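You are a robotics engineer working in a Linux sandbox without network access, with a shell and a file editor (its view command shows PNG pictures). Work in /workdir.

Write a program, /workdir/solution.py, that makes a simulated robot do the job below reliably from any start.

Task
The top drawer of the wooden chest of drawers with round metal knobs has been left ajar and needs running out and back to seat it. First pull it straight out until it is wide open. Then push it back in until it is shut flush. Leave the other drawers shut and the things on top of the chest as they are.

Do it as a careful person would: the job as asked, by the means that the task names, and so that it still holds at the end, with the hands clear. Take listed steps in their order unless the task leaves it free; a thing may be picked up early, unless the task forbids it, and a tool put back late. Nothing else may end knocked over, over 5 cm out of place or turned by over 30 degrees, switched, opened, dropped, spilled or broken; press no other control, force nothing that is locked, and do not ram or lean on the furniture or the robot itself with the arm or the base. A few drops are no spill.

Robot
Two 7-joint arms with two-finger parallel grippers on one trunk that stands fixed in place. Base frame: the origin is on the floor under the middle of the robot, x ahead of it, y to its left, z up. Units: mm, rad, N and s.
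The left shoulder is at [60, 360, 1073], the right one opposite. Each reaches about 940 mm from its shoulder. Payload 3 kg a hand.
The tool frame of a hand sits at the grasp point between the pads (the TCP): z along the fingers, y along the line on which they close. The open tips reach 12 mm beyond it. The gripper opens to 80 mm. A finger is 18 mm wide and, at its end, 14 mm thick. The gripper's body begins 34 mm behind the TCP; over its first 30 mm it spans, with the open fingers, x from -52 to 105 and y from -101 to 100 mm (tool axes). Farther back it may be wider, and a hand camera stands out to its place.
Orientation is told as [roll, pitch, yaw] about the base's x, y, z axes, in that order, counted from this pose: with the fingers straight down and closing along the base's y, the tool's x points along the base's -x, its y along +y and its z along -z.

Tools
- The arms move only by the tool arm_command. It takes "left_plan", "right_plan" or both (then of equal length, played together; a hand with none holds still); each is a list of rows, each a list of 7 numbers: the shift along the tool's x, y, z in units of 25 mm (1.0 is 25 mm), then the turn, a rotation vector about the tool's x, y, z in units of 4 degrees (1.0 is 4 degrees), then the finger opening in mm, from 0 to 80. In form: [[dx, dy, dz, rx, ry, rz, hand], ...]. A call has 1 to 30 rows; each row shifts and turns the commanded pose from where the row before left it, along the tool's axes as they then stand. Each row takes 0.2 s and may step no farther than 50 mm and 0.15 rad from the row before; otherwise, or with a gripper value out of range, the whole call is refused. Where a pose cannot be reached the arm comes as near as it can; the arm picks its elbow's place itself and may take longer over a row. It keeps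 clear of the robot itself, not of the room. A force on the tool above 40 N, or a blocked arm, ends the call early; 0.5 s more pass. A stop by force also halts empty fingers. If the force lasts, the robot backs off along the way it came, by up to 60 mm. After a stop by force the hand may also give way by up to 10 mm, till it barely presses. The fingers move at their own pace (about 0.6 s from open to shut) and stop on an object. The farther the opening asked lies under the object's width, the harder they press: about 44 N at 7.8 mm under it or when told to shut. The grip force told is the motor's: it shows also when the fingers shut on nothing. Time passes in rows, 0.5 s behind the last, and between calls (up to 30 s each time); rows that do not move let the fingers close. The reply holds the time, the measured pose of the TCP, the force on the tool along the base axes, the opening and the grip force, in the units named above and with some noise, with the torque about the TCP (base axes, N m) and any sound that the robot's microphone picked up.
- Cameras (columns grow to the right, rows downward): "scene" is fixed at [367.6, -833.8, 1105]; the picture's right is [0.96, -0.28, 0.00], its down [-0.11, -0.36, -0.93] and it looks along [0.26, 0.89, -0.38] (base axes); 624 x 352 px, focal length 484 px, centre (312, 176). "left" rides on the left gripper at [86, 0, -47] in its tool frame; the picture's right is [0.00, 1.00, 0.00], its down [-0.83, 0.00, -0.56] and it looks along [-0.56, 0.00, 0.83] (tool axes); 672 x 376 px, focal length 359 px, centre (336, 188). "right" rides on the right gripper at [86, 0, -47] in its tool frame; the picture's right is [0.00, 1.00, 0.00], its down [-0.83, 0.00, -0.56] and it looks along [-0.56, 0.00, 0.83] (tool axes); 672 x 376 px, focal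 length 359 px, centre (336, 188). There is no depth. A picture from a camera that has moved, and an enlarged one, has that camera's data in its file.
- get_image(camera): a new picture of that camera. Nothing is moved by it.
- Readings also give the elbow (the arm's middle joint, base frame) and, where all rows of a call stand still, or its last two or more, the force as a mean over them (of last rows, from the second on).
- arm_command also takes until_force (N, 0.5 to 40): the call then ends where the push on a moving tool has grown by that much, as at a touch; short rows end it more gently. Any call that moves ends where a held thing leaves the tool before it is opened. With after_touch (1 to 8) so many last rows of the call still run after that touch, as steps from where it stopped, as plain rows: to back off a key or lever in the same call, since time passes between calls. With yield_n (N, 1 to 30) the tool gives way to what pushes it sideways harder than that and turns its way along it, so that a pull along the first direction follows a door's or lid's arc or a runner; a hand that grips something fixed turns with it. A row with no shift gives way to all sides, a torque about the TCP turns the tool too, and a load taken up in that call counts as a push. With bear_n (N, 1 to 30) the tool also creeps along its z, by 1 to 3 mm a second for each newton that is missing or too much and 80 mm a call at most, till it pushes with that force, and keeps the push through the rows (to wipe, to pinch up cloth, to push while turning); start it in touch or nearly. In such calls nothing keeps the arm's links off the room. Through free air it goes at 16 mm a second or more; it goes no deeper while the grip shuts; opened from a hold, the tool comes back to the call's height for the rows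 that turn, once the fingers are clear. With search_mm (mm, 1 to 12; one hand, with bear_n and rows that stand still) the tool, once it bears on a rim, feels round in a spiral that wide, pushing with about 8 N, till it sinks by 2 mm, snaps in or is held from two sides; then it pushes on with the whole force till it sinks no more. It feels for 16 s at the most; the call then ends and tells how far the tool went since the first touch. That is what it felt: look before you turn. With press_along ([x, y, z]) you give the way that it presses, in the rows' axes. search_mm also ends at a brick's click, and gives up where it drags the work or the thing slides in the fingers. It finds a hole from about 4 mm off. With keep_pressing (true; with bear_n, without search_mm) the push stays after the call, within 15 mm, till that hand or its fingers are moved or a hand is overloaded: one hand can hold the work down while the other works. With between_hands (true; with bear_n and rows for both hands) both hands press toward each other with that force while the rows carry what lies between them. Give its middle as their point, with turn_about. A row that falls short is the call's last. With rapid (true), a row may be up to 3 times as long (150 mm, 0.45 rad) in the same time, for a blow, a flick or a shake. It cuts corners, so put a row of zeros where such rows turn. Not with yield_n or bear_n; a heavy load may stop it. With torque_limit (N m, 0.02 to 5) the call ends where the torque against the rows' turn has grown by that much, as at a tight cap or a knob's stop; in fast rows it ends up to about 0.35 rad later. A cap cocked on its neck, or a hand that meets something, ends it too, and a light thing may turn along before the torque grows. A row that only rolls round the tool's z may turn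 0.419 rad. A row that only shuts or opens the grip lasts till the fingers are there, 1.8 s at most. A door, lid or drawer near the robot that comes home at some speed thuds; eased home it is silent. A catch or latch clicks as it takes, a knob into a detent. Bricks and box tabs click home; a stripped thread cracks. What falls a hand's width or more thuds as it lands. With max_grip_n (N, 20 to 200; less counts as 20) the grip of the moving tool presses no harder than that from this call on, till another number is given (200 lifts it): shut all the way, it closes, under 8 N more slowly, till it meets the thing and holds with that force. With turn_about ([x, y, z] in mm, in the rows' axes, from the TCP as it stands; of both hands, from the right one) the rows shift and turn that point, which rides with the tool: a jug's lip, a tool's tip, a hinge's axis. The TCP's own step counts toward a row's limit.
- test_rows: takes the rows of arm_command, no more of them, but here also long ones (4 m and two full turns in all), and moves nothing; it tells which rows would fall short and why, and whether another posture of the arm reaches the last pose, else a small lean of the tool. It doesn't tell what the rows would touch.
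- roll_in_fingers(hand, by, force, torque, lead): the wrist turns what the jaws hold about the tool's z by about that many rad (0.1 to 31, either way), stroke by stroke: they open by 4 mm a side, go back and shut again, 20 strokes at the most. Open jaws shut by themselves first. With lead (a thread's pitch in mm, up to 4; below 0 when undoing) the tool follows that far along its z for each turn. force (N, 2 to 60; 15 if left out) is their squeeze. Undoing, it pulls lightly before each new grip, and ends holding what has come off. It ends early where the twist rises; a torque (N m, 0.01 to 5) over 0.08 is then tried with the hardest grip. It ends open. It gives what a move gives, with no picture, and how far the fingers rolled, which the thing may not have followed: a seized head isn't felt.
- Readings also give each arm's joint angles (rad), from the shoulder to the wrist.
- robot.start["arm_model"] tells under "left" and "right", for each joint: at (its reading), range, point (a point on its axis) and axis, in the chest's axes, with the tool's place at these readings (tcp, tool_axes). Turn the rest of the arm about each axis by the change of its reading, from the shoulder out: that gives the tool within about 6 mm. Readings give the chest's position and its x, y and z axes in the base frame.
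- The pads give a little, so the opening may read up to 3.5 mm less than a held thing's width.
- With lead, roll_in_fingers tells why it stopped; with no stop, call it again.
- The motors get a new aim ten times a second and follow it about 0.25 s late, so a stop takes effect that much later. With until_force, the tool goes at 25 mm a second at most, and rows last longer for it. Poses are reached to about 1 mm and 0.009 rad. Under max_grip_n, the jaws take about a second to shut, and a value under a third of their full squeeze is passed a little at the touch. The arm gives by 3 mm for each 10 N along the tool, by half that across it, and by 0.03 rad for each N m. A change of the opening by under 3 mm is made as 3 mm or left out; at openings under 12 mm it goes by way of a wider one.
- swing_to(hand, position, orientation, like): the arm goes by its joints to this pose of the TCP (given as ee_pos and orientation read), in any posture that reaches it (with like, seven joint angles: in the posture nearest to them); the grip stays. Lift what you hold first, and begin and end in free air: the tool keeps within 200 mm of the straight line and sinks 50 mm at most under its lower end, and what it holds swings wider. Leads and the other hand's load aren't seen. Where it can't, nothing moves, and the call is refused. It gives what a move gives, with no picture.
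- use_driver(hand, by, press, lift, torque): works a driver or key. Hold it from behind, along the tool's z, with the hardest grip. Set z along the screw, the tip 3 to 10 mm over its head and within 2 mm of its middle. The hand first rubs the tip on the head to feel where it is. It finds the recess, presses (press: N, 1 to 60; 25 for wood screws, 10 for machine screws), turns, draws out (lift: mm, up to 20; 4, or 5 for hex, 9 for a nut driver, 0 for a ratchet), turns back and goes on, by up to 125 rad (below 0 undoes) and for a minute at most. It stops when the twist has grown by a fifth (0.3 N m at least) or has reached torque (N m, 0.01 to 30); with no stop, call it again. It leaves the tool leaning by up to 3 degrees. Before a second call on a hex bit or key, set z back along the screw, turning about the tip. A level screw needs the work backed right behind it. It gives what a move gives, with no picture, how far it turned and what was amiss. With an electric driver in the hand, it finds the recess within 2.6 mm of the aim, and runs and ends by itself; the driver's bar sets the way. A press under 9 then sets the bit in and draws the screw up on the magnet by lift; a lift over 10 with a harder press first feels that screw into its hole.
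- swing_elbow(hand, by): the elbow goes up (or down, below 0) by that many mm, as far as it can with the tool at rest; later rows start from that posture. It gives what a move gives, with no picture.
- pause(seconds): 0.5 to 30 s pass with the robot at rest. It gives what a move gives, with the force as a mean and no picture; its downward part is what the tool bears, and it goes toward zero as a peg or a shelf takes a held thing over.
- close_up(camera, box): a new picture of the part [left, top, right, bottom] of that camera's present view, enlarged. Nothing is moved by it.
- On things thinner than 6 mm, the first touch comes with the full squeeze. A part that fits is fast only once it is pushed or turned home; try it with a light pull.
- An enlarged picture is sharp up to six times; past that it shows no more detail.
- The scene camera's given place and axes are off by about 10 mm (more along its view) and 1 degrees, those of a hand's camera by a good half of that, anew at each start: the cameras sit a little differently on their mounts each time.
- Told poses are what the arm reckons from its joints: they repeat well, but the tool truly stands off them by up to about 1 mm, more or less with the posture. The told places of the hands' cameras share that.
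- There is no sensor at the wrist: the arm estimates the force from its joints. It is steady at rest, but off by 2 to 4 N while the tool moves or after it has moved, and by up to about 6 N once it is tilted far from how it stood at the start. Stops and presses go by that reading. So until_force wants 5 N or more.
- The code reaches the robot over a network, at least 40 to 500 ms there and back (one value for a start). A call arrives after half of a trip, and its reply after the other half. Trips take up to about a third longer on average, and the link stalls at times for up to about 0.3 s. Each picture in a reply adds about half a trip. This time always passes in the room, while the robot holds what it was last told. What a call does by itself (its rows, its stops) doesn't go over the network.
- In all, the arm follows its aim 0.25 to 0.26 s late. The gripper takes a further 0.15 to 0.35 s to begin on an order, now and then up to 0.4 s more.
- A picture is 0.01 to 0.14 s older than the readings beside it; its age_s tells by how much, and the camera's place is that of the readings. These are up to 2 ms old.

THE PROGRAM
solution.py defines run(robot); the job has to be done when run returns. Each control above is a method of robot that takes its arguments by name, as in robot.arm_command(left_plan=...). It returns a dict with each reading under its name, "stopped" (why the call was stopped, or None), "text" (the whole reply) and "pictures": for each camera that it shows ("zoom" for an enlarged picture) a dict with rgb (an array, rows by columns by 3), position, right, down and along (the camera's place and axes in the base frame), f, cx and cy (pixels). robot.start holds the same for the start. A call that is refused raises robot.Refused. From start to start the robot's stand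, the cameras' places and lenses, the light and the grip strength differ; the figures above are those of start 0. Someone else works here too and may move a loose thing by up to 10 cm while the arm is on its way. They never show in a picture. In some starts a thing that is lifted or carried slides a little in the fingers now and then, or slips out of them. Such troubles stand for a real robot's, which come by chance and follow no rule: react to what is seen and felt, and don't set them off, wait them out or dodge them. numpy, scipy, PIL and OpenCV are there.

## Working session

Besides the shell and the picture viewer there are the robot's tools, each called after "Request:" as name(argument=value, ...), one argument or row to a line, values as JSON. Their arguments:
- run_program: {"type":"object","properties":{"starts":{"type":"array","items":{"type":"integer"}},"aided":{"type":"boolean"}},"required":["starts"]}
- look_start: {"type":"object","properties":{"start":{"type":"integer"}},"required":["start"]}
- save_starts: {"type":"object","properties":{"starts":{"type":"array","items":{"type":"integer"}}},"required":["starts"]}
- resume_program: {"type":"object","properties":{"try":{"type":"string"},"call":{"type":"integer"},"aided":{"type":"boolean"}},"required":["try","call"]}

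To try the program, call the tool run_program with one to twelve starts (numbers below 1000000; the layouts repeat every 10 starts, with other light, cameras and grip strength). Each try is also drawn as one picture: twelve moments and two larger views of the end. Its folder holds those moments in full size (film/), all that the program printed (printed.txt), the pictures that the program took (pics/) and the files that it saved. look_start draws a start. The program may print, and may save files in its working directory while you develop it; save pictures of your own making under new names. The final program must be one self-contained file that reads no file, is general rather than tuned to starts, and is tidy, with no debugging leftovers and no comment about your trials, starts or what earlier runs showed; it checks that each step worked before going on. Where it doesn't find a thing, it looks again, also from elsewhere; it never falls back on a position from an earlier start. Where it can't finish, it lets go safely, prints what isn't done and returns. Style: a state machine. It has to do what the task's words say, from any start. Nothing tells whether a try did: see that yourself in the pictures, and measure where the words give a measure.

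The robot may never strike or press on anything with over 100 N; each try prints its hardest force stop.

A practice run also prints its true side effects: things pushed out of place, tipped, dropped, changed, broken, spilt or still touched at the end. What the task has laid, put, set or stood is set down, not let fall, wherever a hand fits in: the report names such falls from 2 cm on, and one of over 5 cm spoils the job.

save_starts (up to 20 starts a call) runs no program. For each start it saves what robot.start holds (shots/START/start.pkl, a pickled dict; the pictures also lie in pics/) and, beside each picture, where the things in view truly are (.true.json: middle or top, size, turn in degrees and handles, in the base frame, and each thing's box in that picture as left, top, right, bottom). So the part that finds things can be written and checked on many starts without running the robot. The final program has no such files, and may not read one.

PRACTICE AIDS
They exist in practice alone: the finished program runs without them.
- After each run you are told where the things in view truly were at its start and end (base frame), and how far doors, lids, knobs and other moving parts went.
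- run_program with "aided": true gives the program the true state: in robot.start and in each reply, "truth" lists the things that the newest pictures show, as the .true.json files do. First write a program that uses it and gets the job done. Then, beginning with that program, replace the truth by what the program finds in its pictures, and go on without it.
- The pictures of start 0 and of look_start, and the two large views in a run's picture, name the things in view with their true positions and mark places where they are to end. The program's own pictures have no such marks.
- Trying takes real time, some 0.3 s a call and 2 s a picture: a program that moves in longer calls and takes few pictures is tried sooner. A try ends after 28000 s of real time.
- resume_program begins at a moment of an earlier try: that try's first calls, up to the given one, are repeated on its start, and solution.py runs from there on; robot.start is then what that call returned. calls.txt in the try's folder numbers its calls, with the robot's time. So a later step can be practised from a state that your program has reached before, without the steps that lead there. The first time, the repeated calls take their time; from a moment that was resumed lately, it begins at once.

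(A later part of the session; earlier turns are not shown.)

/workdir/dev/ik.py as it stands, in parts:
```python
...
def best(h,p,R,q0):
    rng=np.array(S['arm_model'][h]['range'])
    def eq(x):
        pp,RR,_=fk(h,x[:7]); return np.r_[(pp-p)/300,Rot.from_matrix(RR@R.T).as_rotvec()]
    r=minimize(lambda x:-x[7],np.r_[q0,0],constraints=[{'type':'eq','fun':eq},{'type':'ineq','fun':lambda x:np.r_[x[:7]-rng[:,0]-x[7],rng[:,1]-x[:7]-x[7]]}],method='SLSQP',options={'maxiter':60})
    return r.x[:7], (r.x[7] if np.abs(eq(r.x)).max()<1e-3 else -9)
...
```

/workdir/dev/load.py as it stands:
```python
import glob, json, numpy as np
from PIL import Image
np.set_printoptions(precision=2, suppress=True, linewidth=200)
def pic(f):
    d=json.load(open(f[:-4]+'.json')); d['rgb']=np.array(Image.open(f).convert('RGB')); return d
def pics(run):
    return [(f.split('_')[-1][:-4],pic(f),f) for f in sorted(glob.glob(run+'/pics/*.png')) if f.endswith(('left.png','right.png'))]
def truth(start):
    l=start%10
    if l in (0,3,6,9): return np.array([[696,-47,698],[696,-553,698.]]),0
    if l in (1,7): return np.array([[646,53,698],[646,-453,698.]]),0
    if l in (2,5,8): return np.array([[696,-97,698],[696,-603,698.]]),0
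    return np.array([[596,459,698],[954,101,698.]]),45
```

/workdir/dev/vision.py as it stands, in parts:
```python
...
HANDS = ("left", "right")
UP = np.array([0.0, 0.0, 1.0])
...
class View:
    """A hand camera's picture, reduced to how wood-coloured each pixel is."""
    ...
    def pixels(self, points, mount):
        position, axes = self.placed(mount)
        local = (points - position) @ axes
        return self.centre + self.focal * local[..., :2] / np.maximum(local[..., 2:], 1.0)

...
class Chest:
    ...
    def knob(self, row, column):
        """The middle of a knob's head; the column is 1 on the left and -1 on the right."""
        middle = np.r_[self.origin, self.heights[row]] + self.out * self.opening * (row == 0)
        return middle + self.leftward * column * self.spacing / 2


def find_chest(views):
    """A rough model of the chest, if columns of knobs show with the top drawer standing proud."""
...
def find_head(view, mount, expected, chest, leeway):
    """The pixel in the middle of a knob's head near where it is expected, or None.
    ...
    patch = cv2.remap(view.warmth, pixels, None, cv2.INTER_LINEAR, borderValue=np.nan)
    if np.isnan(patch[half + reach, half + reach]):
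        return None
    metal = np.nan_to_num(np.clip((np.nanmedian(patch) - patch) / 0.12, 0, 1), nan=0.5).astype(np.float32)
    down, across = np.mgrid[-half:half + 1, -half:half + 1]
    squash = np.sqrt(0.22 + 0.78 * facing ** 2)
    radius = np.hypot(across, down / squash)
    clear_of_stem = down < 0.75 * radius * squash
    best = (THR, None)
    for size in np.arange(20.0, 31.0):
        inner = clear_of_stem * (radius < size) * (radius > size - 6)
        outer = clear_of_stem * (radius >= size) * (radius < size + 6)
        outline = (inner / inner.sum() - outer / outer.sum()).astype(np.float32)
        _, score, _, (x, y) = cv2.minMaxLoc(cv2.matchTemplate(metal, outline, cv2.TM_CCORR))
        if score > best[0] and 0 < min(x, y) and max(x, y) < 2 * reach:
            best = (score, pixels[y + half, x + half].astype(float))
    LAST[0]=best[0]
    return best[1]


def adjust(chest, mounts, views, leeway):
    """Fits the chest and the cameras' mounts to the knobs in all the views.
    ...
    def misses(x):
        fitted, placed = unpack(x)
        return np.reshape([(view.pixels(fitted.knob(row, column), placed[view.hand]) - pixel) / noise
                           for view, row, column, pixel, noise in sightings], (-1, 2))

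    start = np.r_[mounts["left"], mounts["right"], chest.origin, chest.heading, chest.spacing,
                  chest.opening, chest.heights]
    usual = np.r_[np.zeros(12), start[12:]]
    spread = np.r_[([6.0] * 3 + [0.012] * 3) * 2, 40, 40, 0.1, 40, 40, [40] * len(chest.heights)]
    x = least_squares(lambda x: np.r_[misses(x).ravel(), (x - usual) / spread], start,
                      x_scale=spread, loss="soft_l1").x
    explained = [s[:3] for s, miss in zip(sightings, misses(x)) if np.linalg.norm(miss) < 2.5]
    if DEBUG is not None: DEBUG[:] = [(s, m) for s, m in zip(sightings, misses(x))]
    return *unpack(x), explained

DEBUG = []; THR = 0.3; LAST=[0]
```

```bash
cd /workdir; python3 - <<'EOF'
v=open('dev/vision.py').read()
v=v.replace("best = (THR, None)","best = (0.3, None)").replace("    LAST[0]=best[0]\n","")
v=v.replace("    if DEBUG is not None: DEBUG[:] = [(s, m) for s, m in zip(sightings, misses(x))]\n","").replace("\nDEBUG = []; THR = 0.3; LAST=[0]\n","")
open('dev/part_vision.py','w').write(v)
EOF
cat > dev/part_exp.py <<'EOF'


FINGERS_DOWN = np.diag([-1.0, 1.0, -1.0])
OPEN, SHUT = 80, 0
def tool_axes(heading, tilt, lean=0.0, roll=0.0):
    turn = Rotation.from_euler("ZXY", [heading, -np.radians(lean), -np.radians(tilt)])
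    return turn.as_matrix() @ FINGERS_DOWN @ Rotation.from_euler("z", roll, degrees=True).as_matrix()
def rows_between(start, goal, opening, count):
    turn = Rotation.from_matrix(start[1].T @ goal[1]).as_rotvec() / count
    shift = start[1].T @ (goal[0] - start[0]) / count
    return [[*(Rotation.from_rotvec(-turn * i).apply(shift) / 25).tolist(), *(np.degrees(turn) / 4).tolist(), opening] for i in range(count)]
class B:
    def __init__(s, robot): s.robot=robot; s.r=robot.start
    def pose(s,h): return np.array(s.r[h+'_ee_pos'],float), Rotation.from_euler('xyz',s.r[h+'_orientation']).as_matrix()@FINGERS_DOWN
    def move(s,goals,opening=OPEN,step=30,rest=1,**kw):
        n=max(int(max(1,np.ceil(np.linalg.norm(g[0]-s.pose(h)[0])/step),np.ceil(Rotation.from_matrix(s.pose(h)[1].T@g[1]).magnitude()/.1))) for h,g in goals.items())
        P={h+'_plan':rows_between(s.pose(h),g,opening,n)+[[0]*6+[opening]]*rest for h,g in goals.items()}
        for i in range(0,n+rest,30):
            s.r=s.robot.arm_command(**{k:v[i:i+30] for k,v in P.items()},**kw)
            if s.r['stopped']: break
    def look(s,h): return View(h,s.robot.get_image(camera=h)['pictures'][h])
def top(r):
    for t in r['truth']:
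        if t['name'] == 'top chest drawer': return t
def run(robot):
    np.set_printoptions(precision=1, suppress=True, linewidth=200)
    b=B(robot); V=[View(h,robot.start['pictures'][h]) for h in HANDS]
    k_true=np.array(top(robot.start)['handles'])
    for p in ((470,230,960),(450,450,950)):
        b.move({'left':(np.array(p,float),tool_axes(0,15)),'right':(np.array(p)*[1,-1,1.],tool_axes(0,15))}); V+=[b.look(h) for h in HANDS]
    c=find_chest(V); m={h:np.zeros(6) for h in HANDS}
    for lee in (30,12): c,m,ex=adjust(c,m,V,lee)
    cands=[]
    for h,mir in (('left',-1),('right',1)):
        for col in (1,-1):
            d=c.knob(0,col)-[60,-360*mir,1073]; off=d@c.leftward
            cands.append((abs(abs(off)-300)+1000*(np.linalg.norm(d)>880),h,col,np.sign(off),mir))
    _,h,col,side,mir=min(cands); inw=side*mir
    b.move({h:(c.knob(0,col)+c.out*150+UP*240,tool_axes(c.heading,15))}); V.append(b.look(h)); print('STAGE',b.r[h+'_joint angles'])
    R=tool_axes(c.heading,45,30*side)
    b.r=robot.swing_to(hand=h,position=(c.knob(0,col)+c.out*180+UP*40).tolist(),orientation=Rotation.from_matrix(R@FINGERS_DOWN).as_euler('xyz').tolist(),like=[1.8*inw+c.heading*mir,1.3,-.9*inw,2.3,0,.15,1.0*inw])
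    print('SWING',b.r[h+'_joint angles'],b.r['stopped'],b.r['time_s'])
    for roll,kt in ((0,(-70,0,90)),(-60,(0,0,140)),(0,(40,0,100)),(0,(-35,0,50))):
        R=tool_axes(c.heading,45,30*side,roll*side)
        b.move({h:(c.knob(0,col)-R@kt,R)}); V.append(b.look(h)); print('   q',b.r[h+'_joint angles'])
        c,m,ex=adjust(c,m,V,12)
    k0=k_true[np.argmin(np.linalg.norm(k_true-c.knob(0,col),axis=1))]
    print('EST err',c.knob(0,col)-k0,np.degrees(c.heading),c.opening,len(ex),[round(x,4) for x in m[h]])
    out=c.out; upl=R@np.array([-.707,0,-.707]); k=c.knob(0,col)
    def show(tag):
        now=top(b.r)['now']; p=b.pose(h)[0]; F=np.array(b.r[h+'_force'])
        print(tag,'now',now,'rel %.1f'%((p-k0)@out-now+50),'F %.1f %.1f %.1f'%(-F@out,F@np.cross(upl,out),F@upl),'w',b.r[h+'_grip_width'],'g',b.r[h+'_gripper_force'],'q',np.round(b.r[h+'_joint angles'],2).tolist() if tag[0]!=' ' else '',(b.r['stopped'] or '')[:70])
    def grasp(k,deep,rise):
        t=k-out*deep+upl*rise
        b.move({h:(t+out*35,R)}); b.move({h:(t,R)},until_force=8,rest=0); show('AT')
        b.r=robot.arm_command(**{h+'_plan':[[0]*6+[0]]}); show('GRIP %s %s'%(deep,rise))
    def slide(d,step,**kw):
        p,Rn=b.pose(h); b.move({h:(p+out*d,Rn)},SHUT,step,rest=0,**kw); show('   ')
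    grasp(k,3,0); b.look(h); slide(14,1.5)
    for i in range(12):
        slide(50,2.5,until_force=6); b.look(h)
        if top(b.r)['now']>340 or b.r[h+'_grip_width']<20: break
        if b.r['stopped']: slide(10,1.5)
    for deep,rise in ((3,0),(6,8),(6,12),(3,12)):
        b.r=robot.arm_command(**{h+'_plan':[[0]*6+[80]]})
        kk=k+out*(top(b.r)['now']-50)
        if rise==0: b.move({h:(kk-R@[40,0,100],R)}); show('VIEW'); print(b.pose(h)[0]-(kk-R@[40,0,100])); b.look(h)
        grasp(kk,deep,rise); p0=b.pose(h)[0]; b.look(h)
        for i in range(12):
            slide(2.5,1.25)
            if (b.pose(h)[0]-p0)@out>7 or b.r['stopped']: break
        b.look(h)
    b.r=robot.arm_command(**{h+'_plan':[[0]*6+[80]]})
import builtins
_log=open('log.txt','w')
def print(*a): builtins.print(*a,file=_log,flush=True)
EOF
cat dev/part_vision.py dev/part_exp.py > solution.py; python3 -c "
import sys; sys.path.insert(0,'.')
import os; os.chdir('/tmp'); sys.path.insert(0,'/workdir')
import solution as s, numpy as np
from scipy.spatial.transform import Rotation as Rot
D=np.diag([-1.,1,-1])
ref=(Rot.from_euler('z',.7)*Rot.from_euler('x',-30,degrees=True)*Rot.from_euler('y',-45,degrees=True)).as_matrix()@D@Rot.from_euler('z',20,degrees=True).as_matrix()
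print(np.abs(ref-s.tool_axes(.7,45,30,20)).max(), s.tool_axes(0,45,30)@[-.707,0,-.707])"; rm -rf __pycache__
```

```text
4.440892098500626e-16 [2.57843450e-17 4.99924494e-01 8.65894624e-01]
```

Request:
run_program(
  starts=[4,25,27],
  aided=true,
)

```text
start 4: the program ran to its end; ended at 145 s after 86 calls; force stops 0; side effects: none; picture: runs/009_start4/film.png
truly, at the start (base frame, mm): top chest drawer middle [896.0, 401.0, 679.0], slid to 50.0 (shut 0.0, open 343.0); kitchen scale middle [670.0, 713.0, 809.0], turned -45.0 degrees; index card middle [783.0, 501.0, 800.0], turned -45.0 degrees
truly, at the end (base frame, mm): top chest drawer middle [689.0, 194.0, 679.0], slid to 343.0 (shut 0.0, open 343.0); tape measure middle [555.0, 413.0, 686.0], turned 65.0 degrees
truly, parts that move: top chest drawer slides from 0 (shut) to 343 (open) mm: 50 at the start, 50 to 343 on the way, 343 at the end; kitchen scale tare button slides from 0 (shut) to 2 (open) mm: -0 at the start, -0 to -0 on the way, -0 at the end; second chest drawer slides from 0 (shut) to 343 (open) mm: 0 at the start, 0 to 0 on the way, 0 at the end

start 25: the program ran to its end; ended at 149 s after 85 calls; force stops 0; side effects: none; picture: runs/009_start25/film.png
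truly, at the start (base frame, mm): top chest drawer middle [867.0, -350.0, 679.0], slid to 50.0 (shut 0.0, open 343.0); kitchen scale middle [928.0, 30.0, 809.0], turned -90.0 degrees; index card middle [858.0, -200.0, 800.0], turned -90.0 degrees; microfibre cloth middle [915.0, -517.0, 803.0], its own corners [[782.0, -390.0, 803.0], [787.0, -640.0, 803.0], [1039.0, -638.0, 803.0], [1035.0, -389.0, 804.0]], 100% lying open; tape measure middle [927.0, -100.0, 686.0], turned 20.0 degrees
truly, at the end (base frame, mm): top chest drawer middle [574.0, -350.0, 679.0], slid to 343.0 (shut 0.0, open 343.0); tape measure middle [634.0, -100.0, 686.0], turned 20.0 degrees
truly, parts that move: top chest drawer slides from 0 (shut) to 343 (open) mm: 50 at the start, 50 to 343 on the way, 343 at the end; kitchen scale tare button slides from 0 (shut) to 2 (open) mm: -0 at the start, -0 to -0 on the way, -0 at the end; second chest drawer slides from 0 (shut) to 343 (open) mm: 0 at the start, 0 to 0 on the way, 0 at the end

start 27: the program ran to its end; ended at 118 s after 87 calls; force stops 3, the hardest at 40 N; side effects: none; picture: runs/009_start27/film.png
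truly, at the start (base frame, mm): top chest drawer middle [817.0, -200.0, 679.0], slid to 50.0 (shut 0.0, open 343.0); index card middle [808.0, -50.0, 800.0], turned -90.0 degrees; microfibre cloth middle [865.0, -367.0, 803.0], its own corners [[732.0, -240.0, 803.0], [737.0, -490.0, 803.0], [989.0, -488.0, 803.0], [985.0, -239.0, 804.0]], 100% lying open; ink pad middle [1018.0, -120.0, 808.0], turned -90.0 degrees; kitchen scale middle [878.0, 180.0, 809.0], turned -90.0 degrees; tape measure middle [877.0, 50.0, 686.0], turned 20.0 degrees
truly, at the end (base frame, mm): top chest drawer middle [524.0, -200.0, 679.0], slid to 343.0 (shut 0.0, open 343.0); tape measure middle [584.0, 50.0, 686.0], turned 20.0 degrees; tumbler middle [838.0, -600.0, 846.0], turned 0.0 degrees; microfibre cloth middle [865.0, -367.0, 803.0], its own corners [[732.0, -240.0, 803.0], [737.0, -490.0, 803.0], [989.0, -488.0, 803.0], [985.0, -239.0, 804.0]], 100% lying open
truly, parts that move: top chest drawer slides from 0 (shut) to 343 (open) mm: 50 at the start, 50 to 343 on the way, 343 at the end; kitchen scale tare button slides from 0 (shut) to 2 (open) mm: -0 at the start, -0 to -0 on the way, -0 at the end; second chest drawer slides from 0 (shut) to 343 (open) mm: 0 at the start, 0 to 0 on the way, 0 at the end
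```

```bash
cd /workdir; cut -c1-170 runs/009_start4/log.txt; for s in 25 27; do echo == $s; cut -c1-130 runs/009_start$s/log.txt | grep -v "^AT\|^   q"; done
```

```text
STAGE [-0.761, -0.257, 0.862, 2.737, -0.017, 0.408, 0.904]
SWING [1.587, 1.126, -0.902, 2.553, 0.141, 0.255, 1.26] None 16.9
   q [1.372, 1.25, -0.871, 2.405, 0.127, 0.175, 1.22]
   q [1.316, 0.97, -1.004, 2.37, -0.379, 0.339, 0.389]
   q [1.264, 1.148, -1.023, 2.292, 0.052, 0.262, 1.049]
   q [1.227, 1.285, -0.89, 2.325, 0.11, 0.126, 1.148]
EST err [-1.1 -0.4  0. ] 44.978856175730925 49.726750778611354 39 [np.float64(-6.3538), np.float64(0.8569), np.float64(-2.7194), np.float64(-0.0039), np.float64(0.0068), 
AT now 50.0 rel -2.3 F 0.1 0.4 1.4 w 80.0 g 0.1 q [1.05, 1.35, -0.9, 2.19, 0.09, 0.09, 1.09] 
GRIP 3 0 now 50.0 rel -1.7 F 0.4 2.7 2.6 w 34.2 g 26.8 q [1.05, 1.35, -0.9, 2.19, 0.09, 0.09, 1.09] 
    now 59.2 rel -1.7 F 15.2 5.8 4.0 w 34.2 g 27.1 q  
    now 110.2 rel -1.6 F 14.9 4.7 3.5 w 34.2 g 27.1 q  
    now 160.3 rel -1.7 F 15.3 4.6 2.4 w 34.2 g 27.5 q  
    now 211.4 rel -1.7 F 13.9 4.5 2.8 w 34.2 g 27.4 q  
    now 262.4 rel -1.5 F 14.6 5.5 2.7 w 34.2 g 26.7 q  
    now 312.9 rel -1.5 F 14.7 5.3 3.2 w 34.2 g 26.9 q  
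    now 343.0 rel 0.4 F -2.7 0.5 1.2 w 34.2 g 27.0 q  stopped in row 14 (left hand): the force on the tool changed by as muc
VIEW now 343.0 rel 42.7 F 1.2 0.8 0.7 w 80.0 g 0.1 q [2.03, 0.95, -1.02, 2.52, 0.15, 0.7, 1.4] 
[0.8 0.3 0.6]
AT now 343.0 rel -2.0 F 1.0 0.6 0.1 w 80.0 g 0.0 q [1.81, 1.11, -0.78, 2.55, 0.23, 0.42, 1.42] 
GRIP 3 0 now 343.0 rel -1.6 F 1.6 3.4 2.3 w 34.2 g 27.1 q [1.81, 1.11, -0.78, 2.54, 0.23, 0.42, 1.42] 
    now 343.0 rel -1.6 F 7.1 5.3 3.3 w 34.2 g 26.6 q  
    now 343.0 rel -1.6 F 16.1 7.8 4.7 w 34.2 g 27.1 q  
    now 343.0 rel -1.5 F 21.6 8.8 5.3 w 34.2 g 27.5 q  
    now 343.0 rel 0.5 F 23.6 7.9 5.7 w 34.3 g 26.4 q  
    now 343.0 rel 2.9 F 23.6 8.4 6.2 w 34.3 g 26.7 q  
    now 343.0 rel 6.0 F 22.5 8.0 6.2 w 34.3 g 26.9 q  
AT now 343.0 rel -5.1 F 1.3 0.4 0.9 w 80.0 g 0.0 q [1.81, 1.1, -0.8, 2.55, 0.22, 0.42, 1.41] 
GRIP 6 8 now 343.0 rel -5.1 F 1.4 2.6 2.2 w 34.2 g 27.0 q [1.81, 1.1, -0.8, 2.55, 0.22, 0.42, 1.41] 
    now 343.0 rel -5.0 F 7.2 3.7 2.9 w 34.2 g 27.2 q  
    now 343.0 rel -4.9 F 15.7 6.3 4.4 w 34.1 g 26.7 q  
    now 343.0 rel -4.8 F 21.4 7.3 4.9 w 34.2 g 26.6 q  
    now 343.0 rel -2.8 F 23.4 8.7 5.5 w 34.3 g 27.2 q  
    now 343.0 rel -0.0 F 23.4 6.1 4.3 w 34.3 g 27.0 q  
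    now 343.0 rel 3.3 F 22.0 5.9 3.5 w 34.3 g 26.8 q  
AT now 343.0 rel -4.8 F 1.6 -0.2 0.3 w 80.0 g 0.1 q [1.81, 1.09, -0.82, 2.54, 0.22, 0.44, 1.41] 
GRIP 6 12 now 343.0 rel -4.8 F 2.0 3.1 2.3 w 34.1 g 27.1 q [1.81, 1.09, -0.81, 2.54, 0.22, 0.44, 1.41] 
    now 343.0 rel -4.8 F 7.2 3.1 2.3 w 34.1 g 27.2 q  
    now 343.0 rel -4.7 F 15.3 5.5 3.6 w 34.1 g 27.1 q  
    now 343.0 rel -4.6 F 21.4 7.1 4.7 w 34.1 g 27.0 q  
    now 343.0 rel -2.7 F 23.1 8.0 5.1 w 34.2 g 26.6 q  
    now 343.0 rel -0.3 F 23.2 7.0 4.5 w 34.2 g 27.0 q  
    now 343.0 rel 2.3 F 22.9 7.6 4.9 w 34.2 g 27.2 q  
AT now 343.0 rel -2.5 F 1.8 -0.7 1.0 w 79.7 g 0.1 q [1.82, 1.09, -0.81, 2.55, 0.22, 0.43, 1.41] 
GRIP 3 12 now 343.0 rel -2.0 F 2.5 2.0 2.2 w 34.2 g 26.8 q [1.82, 1.09, -0.81, 2.55, 0.22, 0.43, 1.41] 
    now 343.0 rel -2.0 F 8.1 2.2 2.3 w 34.2 g 27.4 q  
    now 343.0 rel -1.8 F 16.6 4.6 3.8 w 34.2 g 27.3 q  
    now 343.0 rel -1.7 F 22.2 5.7 4.5 w 34.1 g 27.1 q  
    now 343.0 rel -0.1 F 23.7 7.3 5.3 w 34.2 g 26.6 q  
    now 343.0 rel 2.6 F 23.4 8.1 5.6 w 34.2 g 27.6 q  
    now 343.0 rel 4.3 F 23.9 7.6 5.2 w 34.2 g 27.0 q  
    now 343.0 rel 7.0 F 22.9 6.1 4.2 w 34.2 g 26.6 q  
== 25
STAGE [0.241, 0.133, 0.264, 2.351, -0.368, 0.459, 0.812]
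SWING [1.847, 1.253, -0.958, 2.36, -0.01, -0.023, 1.098] None 16.8
EST err [-1.6  1.3  1.8] -0.04078581264490775 49.966516009367076 42 [np.float64(1.1952), np.float64(1.2348), np.float64(-5.8196), 
GRIP 3 0 now 50.0 rel -1.3 F -0.7 5.6 0.1 w 34.1 g 23.8 q [1.33, 1.44, -0.92, 1.76, 0.0, 0.07, 0.92] 
    now 58.3 rel -1.2 F 19.7 2.7 1.9 w 34.1 g 24.0 q  
    now 108.7 rel -0.9 F 19.6 1.6 1.5 w 34.1 g 24.0 q  
    now 159.0 rel -0.9 F 18.8 3.2 1.6 w 34.1 g 23.9 q  
    now 209.3 rel -0.8 F 18.0 3.1 0.2 w 34.1 g 24.1 q  
    now 259.8 rel -0.7 F 18.9 4.2 0.2 w 34.1 g 23.9 q  
    now 310.8 rel -0.7 F 19.3 3.9 0.6 w 34.1 g 24.0 q  
    now 343.0 rel 0.3 F 1.2 5.9 -1.3 w 34.1 g 23.6 q  stopped in row 15 (right hand): the force on the tool changed by as mu
VIEW now 343.0 rel 43.7 F 1.9 3.7 0.0 w 80.1 g 0.1 q [2.37, 1.06, -1.04, 2.58, 0.1, 0.27, 1.16] 
[0.3 0.2 0.1]
GRIP 3 0 now 343.0 rel -0.9 F 0.9 6.0 0.4 w 34.1 g 23.9 q [2.09, 1.25, -0.86, 2.5, -0.0, 0.02, 1.32] 
    now 343.0 rel -0.9 F 7.3 5.2 0.4 w 34.1 g 24.2 q  
    now 343.0 rel -0.9 F 13.8 4.5 0.6 w 34.1 g 24.3 q  
    now 343.0 rel -0.5 F 22.1 2.4 1.6 w 34.3 g 24.1 q  
    now 343.0 rel 1.8 F 22.4 1.8 2.2 w 34.3 g 23.6 q  
    now 343.0 rel 4.5 F 23.0 2.2 2.3 w 34.3 g 23.9 q  
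    now 343.0 rel 6.9 F 23.6 2.6 0.6 w 34.3 g 24.3 q  
GRIP 6 8 now 343.0 rel -4.9 F 2.2 7.3 -0.0 w 34.1 g 24.1 q [2.09, 1.24, -0.87, 2.5, 0.0, 0.04, 1.3] 
    now 343.0 rel -4.9 F 10.2 6.0 -0.4 w 34.1 g 24.0 q  
    now 343.0 rel -4.8 F 16.2 5.4 -0.6 w 34.1 g 24.1 q  
    now 343.0 rel -3.6 F 21.2 3.7 1.0 w 34.1 g 24.8 q  
    now 343.0 rel -1.9 F 23.3 4.1 0.9 w 34.1 g 24.5 q  
    now 343.0 rel 0.8 F 22.4 4.1 2.5 w 34.1 g 24.6 q  
    now 343.0 rel 3.9 F 23.4 3.4 1.4 w 34.1 g 24.0 q  
GRIP 6 12 now 343.0 rel -4.2 F 0.3 4.8 0.8 w 33.9 g 23.5 q [2.1, 1.24, -0.88, 2.5, 0.01, 0.04, 1.28] 
    now 343.0 rel -4.2 F 8.1 5.6 3.0 w 33.9 g 23.8 q  
    now 343.0 rel -4.1 F 15.2 6.0 3.1 w 33.9 g 24.2 q  
    now 343.0 rel -4.0 F 23.1 3.5 4.0 w 33.9 g 24.1 q  
    now 343.0 rel -1.8 F 22.6 4.2 1.9 w 34.1 g 24.4 q  
    now 343.0 rel 1.1 F 23.0 6.1 2.7 w 34.1 g 23.8 q  
    now 343.0 rel 3.7 F 22.5 6.1 3.0 w 34.1 g 23.8 q  
GRIP 3 12 now 343.0 rel -1.4 F 1.1 5.0 0.8 w 33.9 g 24.3 q [2.11, 1.23, -0.87, 2.5, 0.03, 0.06, 1.27] 
    now 343.0 rel -1.3 F 9.3 4.2 0.5 w 33.9 g 23.7 q  
    now 343.0 rel -1.2 F 15.9 2.7 0.5 w 33.9 g 23.9 q  
    now 343.0 rel -0.3 F 22.2 2.0 1.1 w 34.1 g 24.2 q  
    now 343.0 rel 1.4 F 21.9 3.2 1.2 w 34.1 g 23.9 q  
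    now 343.0 rel 4.1 F 22.9 3.9 4.8 w 33.9 g 23.3 q  
    now 343.0 rel 7.0 F 23.2 4.1 5.0 w 33.9 g 24.5 q  
== 27
STAGE [0.553, 0.087, 0.073, 2.414, -0.363, 0.45, 0.941]
SWING [2.004, 1.23, -0.941, 2.361, 0.072, 0.117, 1.11] None 12.2
EST err [-0.9 -0.1  1.5] -0.1981142870393815 49.64571054204037 38 [np.float64(3.6582), np.float64(-2.3975), np.float64(5.6647), np
GRIP 3 0 now 50.0 rel -2.2 F -0.5 2.8 2.8 w 34.2 g 27.2 q [1.48, 1.42, -0.92, 1.83, 0.02, 0.12, 0.98] 
    now 57.8 rel -1.7 F 17.2 5.9 3.8 w 34.2 g 28.5 q  
    now 108.8 rel -1.1 F 15.6 5.5 5.6 w 34.2 g 28.2 q  
    now 158.9 rel -0.5 F 16.2 6.7 5.0 w 34.2 g 27.6 q  
    now 209.3 rel -0.2 F 16.8 8.2 6.8 w 34.2 g 28.2 q  
    now 259.6 rel -0.2 F 16.7 7.2 6.7 w 34.2 g 28.5 q  
    now 310.6 rel 0.2 F 17.8 8.6 6.5 w 34.2 g 28.3 q  
    now 343.0 rel 0.2 F -1.4 1.7 1.5 w 34.2 g 28.3 q  stopped in row 14 (left hand): the force on the tool changed by as muc
VIEW now 343.0 rel 43.8 F -0.1 -0.6 -0.6 w 80.1 g 0.0 q [2.46, 1.0, -1.03, 2.5, -0.01, 0.44, 1.3] 
[-0.5 -0.3  0.3]
GRIP 3 0 now 343.0 rel -1.8 F -1.8 4.5 4.2 w 34.2 g 27.7 q [2.22, 1.2, -0.84, 2.46, 0.04, 0.18, 1.35] 
    now 343.0 rel -1.8 F 3.5 4.5 4.1 w 34.2 g 27.8 q  
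    now 343.0 rel -1.7 F 13.0 7.3 5.8 w 34.2 g 28.0 q  
    now 343.0 rel -1.7 F 18.6 7.4 5.9 w 34.2 g 27.9 q  
    now 343.0 rel -0.6 F 24.9 9.8 6.8 w 34.2 g 27.5 q  
    now 343.0 rel 1.5 F 24.5 9.1 5.7 w 34.2 g 27.5 q  
    now 343.0 rel 3.5 F 25.5 7.9 6.6 w 34.2 g 28.1 q  
    now 343.0 rel 4.4 F -2.6 -2.4 1.6 w 34.2 g 28.7 q  stopped in row 3 (left hand): the force on the tool passed its limit a
GRIP 6 8 now 342.9 rel -5.3 F -1.9 -0.1 2.5 w 34.2 g 28.3 q [2.23, 1.2, -0.86, 2.46, 0.04, 0.2, 1.33] stopped in row 1 (left hand)
    now 342.9 rel -4.4 F 4.6 0.2 2.3 w 34.2 g 28.2 q  
    now 343.0 rel -4.4 F 10.4 0.5 2.4 w 34.2 g 28.1 q  
    now 343.0 rel -4.3 F 19.8 3.4 4.2 w 34.2 g 28.5 q  
    now 343.0 rel -4.2 F 25.0 3.7 4.1 w 34.2 g 27.7 q  
    now 343.0 rel -1.8 F 26.7 4.2 4.1 w 34.2 g 28.3 q  
    now 343.0 rel 0.4 F 25.8 5.6 4.1 w 34.2 g 28.5 q  
    now 343.0 rel 2.8 F 27.4 3.7 3.3 w 34.2 g 27.9 q  
GRIP 6 12 now 343.0 rel -5.6 F 0.3 2.0 3.1 w 33.9 g 28.5 q [2.23, 1.19, -0.87, 2.46, 0.04, 0.2, 1.32] 
    now 343.0 rel -5.5 F 9.3 3.8 4.1 w 33.9 g 28.1 q  
    now 343.0 rel -5.5 F 14.8 5.6 5.1 w 33.9 g 28.4 q  
    now 343.0 rel -5.3 F 23.9 7.0 6.1 w 33.9 g 28.2 q  
    now 343.0 rel -5.2 F 28.8 8.9 7.0 w 33.9 g 27.6 q  
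    now 343.0 rel -2.1 F 26.5 10.6 8.7 w 34.2 g 27.8 q  
    now 343.0 rel 1.0 F 26.4 8.8 6.9 w 34.2 g 27.9 q  
    now 343.0 rel 4.1 F 26.2 8.8 8.1 w 34.2 g 28.4 q  
GRIP 3 12 now 343.0 rel -1.1 F 0.9 2.6 1.4 w 34.2 g 27.9 q [2.24, 1.19, -0.86, 2.47, 0.05, 0.21, 1.32] 
    now 343.0 rel -1.1 F 6.8 5.0 3.1 w 34.2 g 27.7 q  
    now 343.0 rel -1.1 F 15.5 6.4 3.7 w 34.2 g 27.9 q  
    now 343.0 rel -1.0 F 20.7 8.3 4.8 w 34.2 g 28.4 q  
    now 343.0 rel -0.4 F 29.4 10.1 5.4 w 34.2 g 28.1 q  
    now 343.0 rel 1.1 F 0.0 0.3 0.4 w 34.2 g 27.6 q  stopped in row 3 (left hand): the force on the tool passed its limit a
```

```bash
cd /workdir; cat > dev/t_slip.py <<'EOF'
import sys,time,re; sys.path.insert(0,'dev')
from load import *; from part_vision import *
def shade(p): return np.log(np.asarray(p['rgb'],np.float32).sum(2)+12)
def front_travel(b,a,mount,knob,chest,moves):
    across,down=np.meshgrid(np.arange(-70,70,.5),np.arange(0,65,.5))
    face=knob-chest.out*.7*chest.diameter+across[...,None]*chest.leftward-down[...,None]*UP
    def grain(v,m):
        px=v.pixels(face+chest.out*m,mount).astype(np.float32)
        P=cv2.remap(v.shade[:int(.72*len(v.shade))],px,None,cv2.INTER_LINEAR,borderValue=np.nan)
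        return np.nan_to_num(np.clip(cv2.GaussianBlur(P,(0,0),1)-cv2.GaussianBlur(P,(0,0),4),-.03,.03))
    ref=grain(b,0); sc=[]
    for m in moves:
        g=grain(a,m); sc.append((ref*g).sum()/np.sqrt((ref**2).sum()*(g**2).sum()))
    return moves[np.argmax(sc)],max(sc),np.median(sc),(ref!=0).mean()
for run in sorted(glob.glob('runs/009_*')):
    K,yaw=truth(int(run.split('start')[1]))
    P=pics(run); V=[View(h,p) for h,p,f in P]
    for v,p in zip(V,P): v.shade=shade(p[1])
    c=find_chest(V[:6]); m={h:np.zeros(6) for h in HANDS}
    for lee in (30,12): c,m,ex=adjust(c,m,V[:6],lee)
    for lee in (12,10): c,m,ex=adjust(c,m,V[:11],lee)
    h=V[10].hand; k=c.knob(0,1); print(run,len(V))
    H=V[11:19]; T=[(v.position-H[0].position)@c.out for v in H]
    for i in range(7):
        t=T[i+1]-T[i]; r=front_travel(H[i],H[i+1],m[h],k+c.out*T[i],c,t+np.arange(-15,5,.5)); print('  run: hand %.1f slip %.1f ncc %.2f med %.2f cover %.2f'%(t,t-r[0],*r[1:]))
    for i in range(20,28,2):
        t=(V[i+1].position-V[i].position)@c.out; r=front_travel(V[i],V[i+1],m[h],k+c.out*293,c,t+np.arange(-15,5,.5)); print('  probe: hand %.1f drawer %.1f ncc %.2f med %.2f'%(t,*r[:3]))
    # near view
    v=V[19]; px=find_head(v,m[h],k+c.out*293,c,25)
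    ss=np.arange(250,340,.25); e=np.linalg.norm(v.pixels(k+c.out*ss[:,None],m[h])-px,axis=1); print('  opening',ss[e.argmin()]+c.opening,e.min())
EOF
python3 dev/t_slip.py
```

```text
runs/009_start25 27
  run: hand 58.9 slip -0.5 ncc 0.84 med 0.52 cover 0.45
  run: hand 50.4 slip 1.0 ncc 0.83 med 0.56 cover 0.45
  run: hand 50.2 slip -1.0 ncc 0.79 med 0.44 cover 0.46
  run: hand 50.8 slip -0.5 ncc 0.78 med 0.49 cover 0.45
  run: hand 51.0 slip 1.0 ncc 0.76 med 0.51 cover 0.45
  run: hand 33.2 slip 0.0 ncc 0.78 med 0.50 cover 0.45
  run: hand 43.5 slip 15.0 ncc 0.00 med 0.00 cover 0.45
  probe: hand -11.6 drawer -7.1 ncc 0.32 med -0.07
  probe: hand -7.9 drawer -3.4 ncc 0.58 med -0.03
  probe: hand -4.6 drawer -0.6 ncc 0.82 med 0.16Traceback (most recent call last):
  File "/workdir/dev/t_slip.py", line 27, in <module>
    t=(V[i+1].position-V[i].position)@c.out; r=front_travel(V[i],V[i+1],m[h],k+c.out*293,c,t+np.arange(-15,5,.5)); print('  probe: hand %.1f drawer %.1f ncc %.2f med %.2f'%(t,*r[:3]))
       ~^^^^^
IndexError: list index out of range
```

```bash
cd /workdir; sed -i 's/H=V\[11:19\]/H=V[11:18]/; s/for i in range(7):/for i in range(6):/; s/range(20,28,2)/range(19,27,2)/; s/v=V\[19\]/v=V[18]/' dev/t_slip.py; python3 dev/t_slip.py | grep -v "run:"; python3 dev/t_slip.py | grep "run:" | tail -12
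```

```text
runs/009_start25 27
  probe: hand 7.7 drawer 0.7 ncc 0.80 med 0.54
  probe: hand 8.4 drawer 0.4 ncc 0.80 med 0.48
  probe: hand 7.8 drawer 0.8 ncc 0.81 med 0.46
  probe: hand 7.9 drawer 0.9 ncc 0.82 med 0.48
  opening 343.04904048205395 1.4054513585518238
runs/009_start27 27
  probe: hand 6.0 drawer 0.5 ncc 0.77 med 0.50
  probe: hand 7.9 drawer -0.1 ncc 0.74 med 0.40
  probe: hand 9.1 drawer 1.1 ncc 0.70 med 0.35
  probe: hand 1.7 drawer 0.7 ncc 0.79 med 0.40
  opening 341.38011752341134 4.810367122156841
runs/009_start4 27
  probe: hand 7.8 drawer 0.8 ncc 0.49 med 0.32
  probe: hand 8.1 drawer 1.6 ncc 0.45 med 0.28
  probe: hand 6.7 drawer 1.7 ncc 0.46 med 0.27
  probe: hand 8.9 drawer 2.4 ncc 0.45 med 0.26
  opening 339.86410686259006 3.040930380822217
  run: hand 59.7 slip 1.0 ncc 0.79 med 0.46 cover 0.38
  run: hand 50.7 slip 1.0 ncc 0.80 med 0.47 cover 0.38
  run: hand 50.7 slip -0.5 ncc 0.78 med 0.36 cover 0.39
  run: hand 50.3 slip 0.0 ncc 0.81 med 0.47 cover 0.39
  run: hand 51.2 slip 0.5 ncc 0.82 med 0.50 cover 0.39
  run: hand 32.6 slip -0.5 ncc 0.82 med 0.46 cover 0.39
  run: hand 60.2 slip 1.0 ncc 0.52 med 0.37 cover 0.44
  run: hand 50.4 slip -1.5 ncc 0.50 med 0.24 cover 0.44
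  run: hand 50.9 slip 0.5 ncc 0.50 med 0.32 cover 0.44
  run: hand 51.1 slip 1.0 ncc 0.50 med 0.33 cover 0.44
  run: hand 50.8 slip -1.0 ncc 0.53 med 0.29 cover 0.44
  run: hand 31.6 slip 1.0 ncc 0.55 med 0.37 cover 0.44
```

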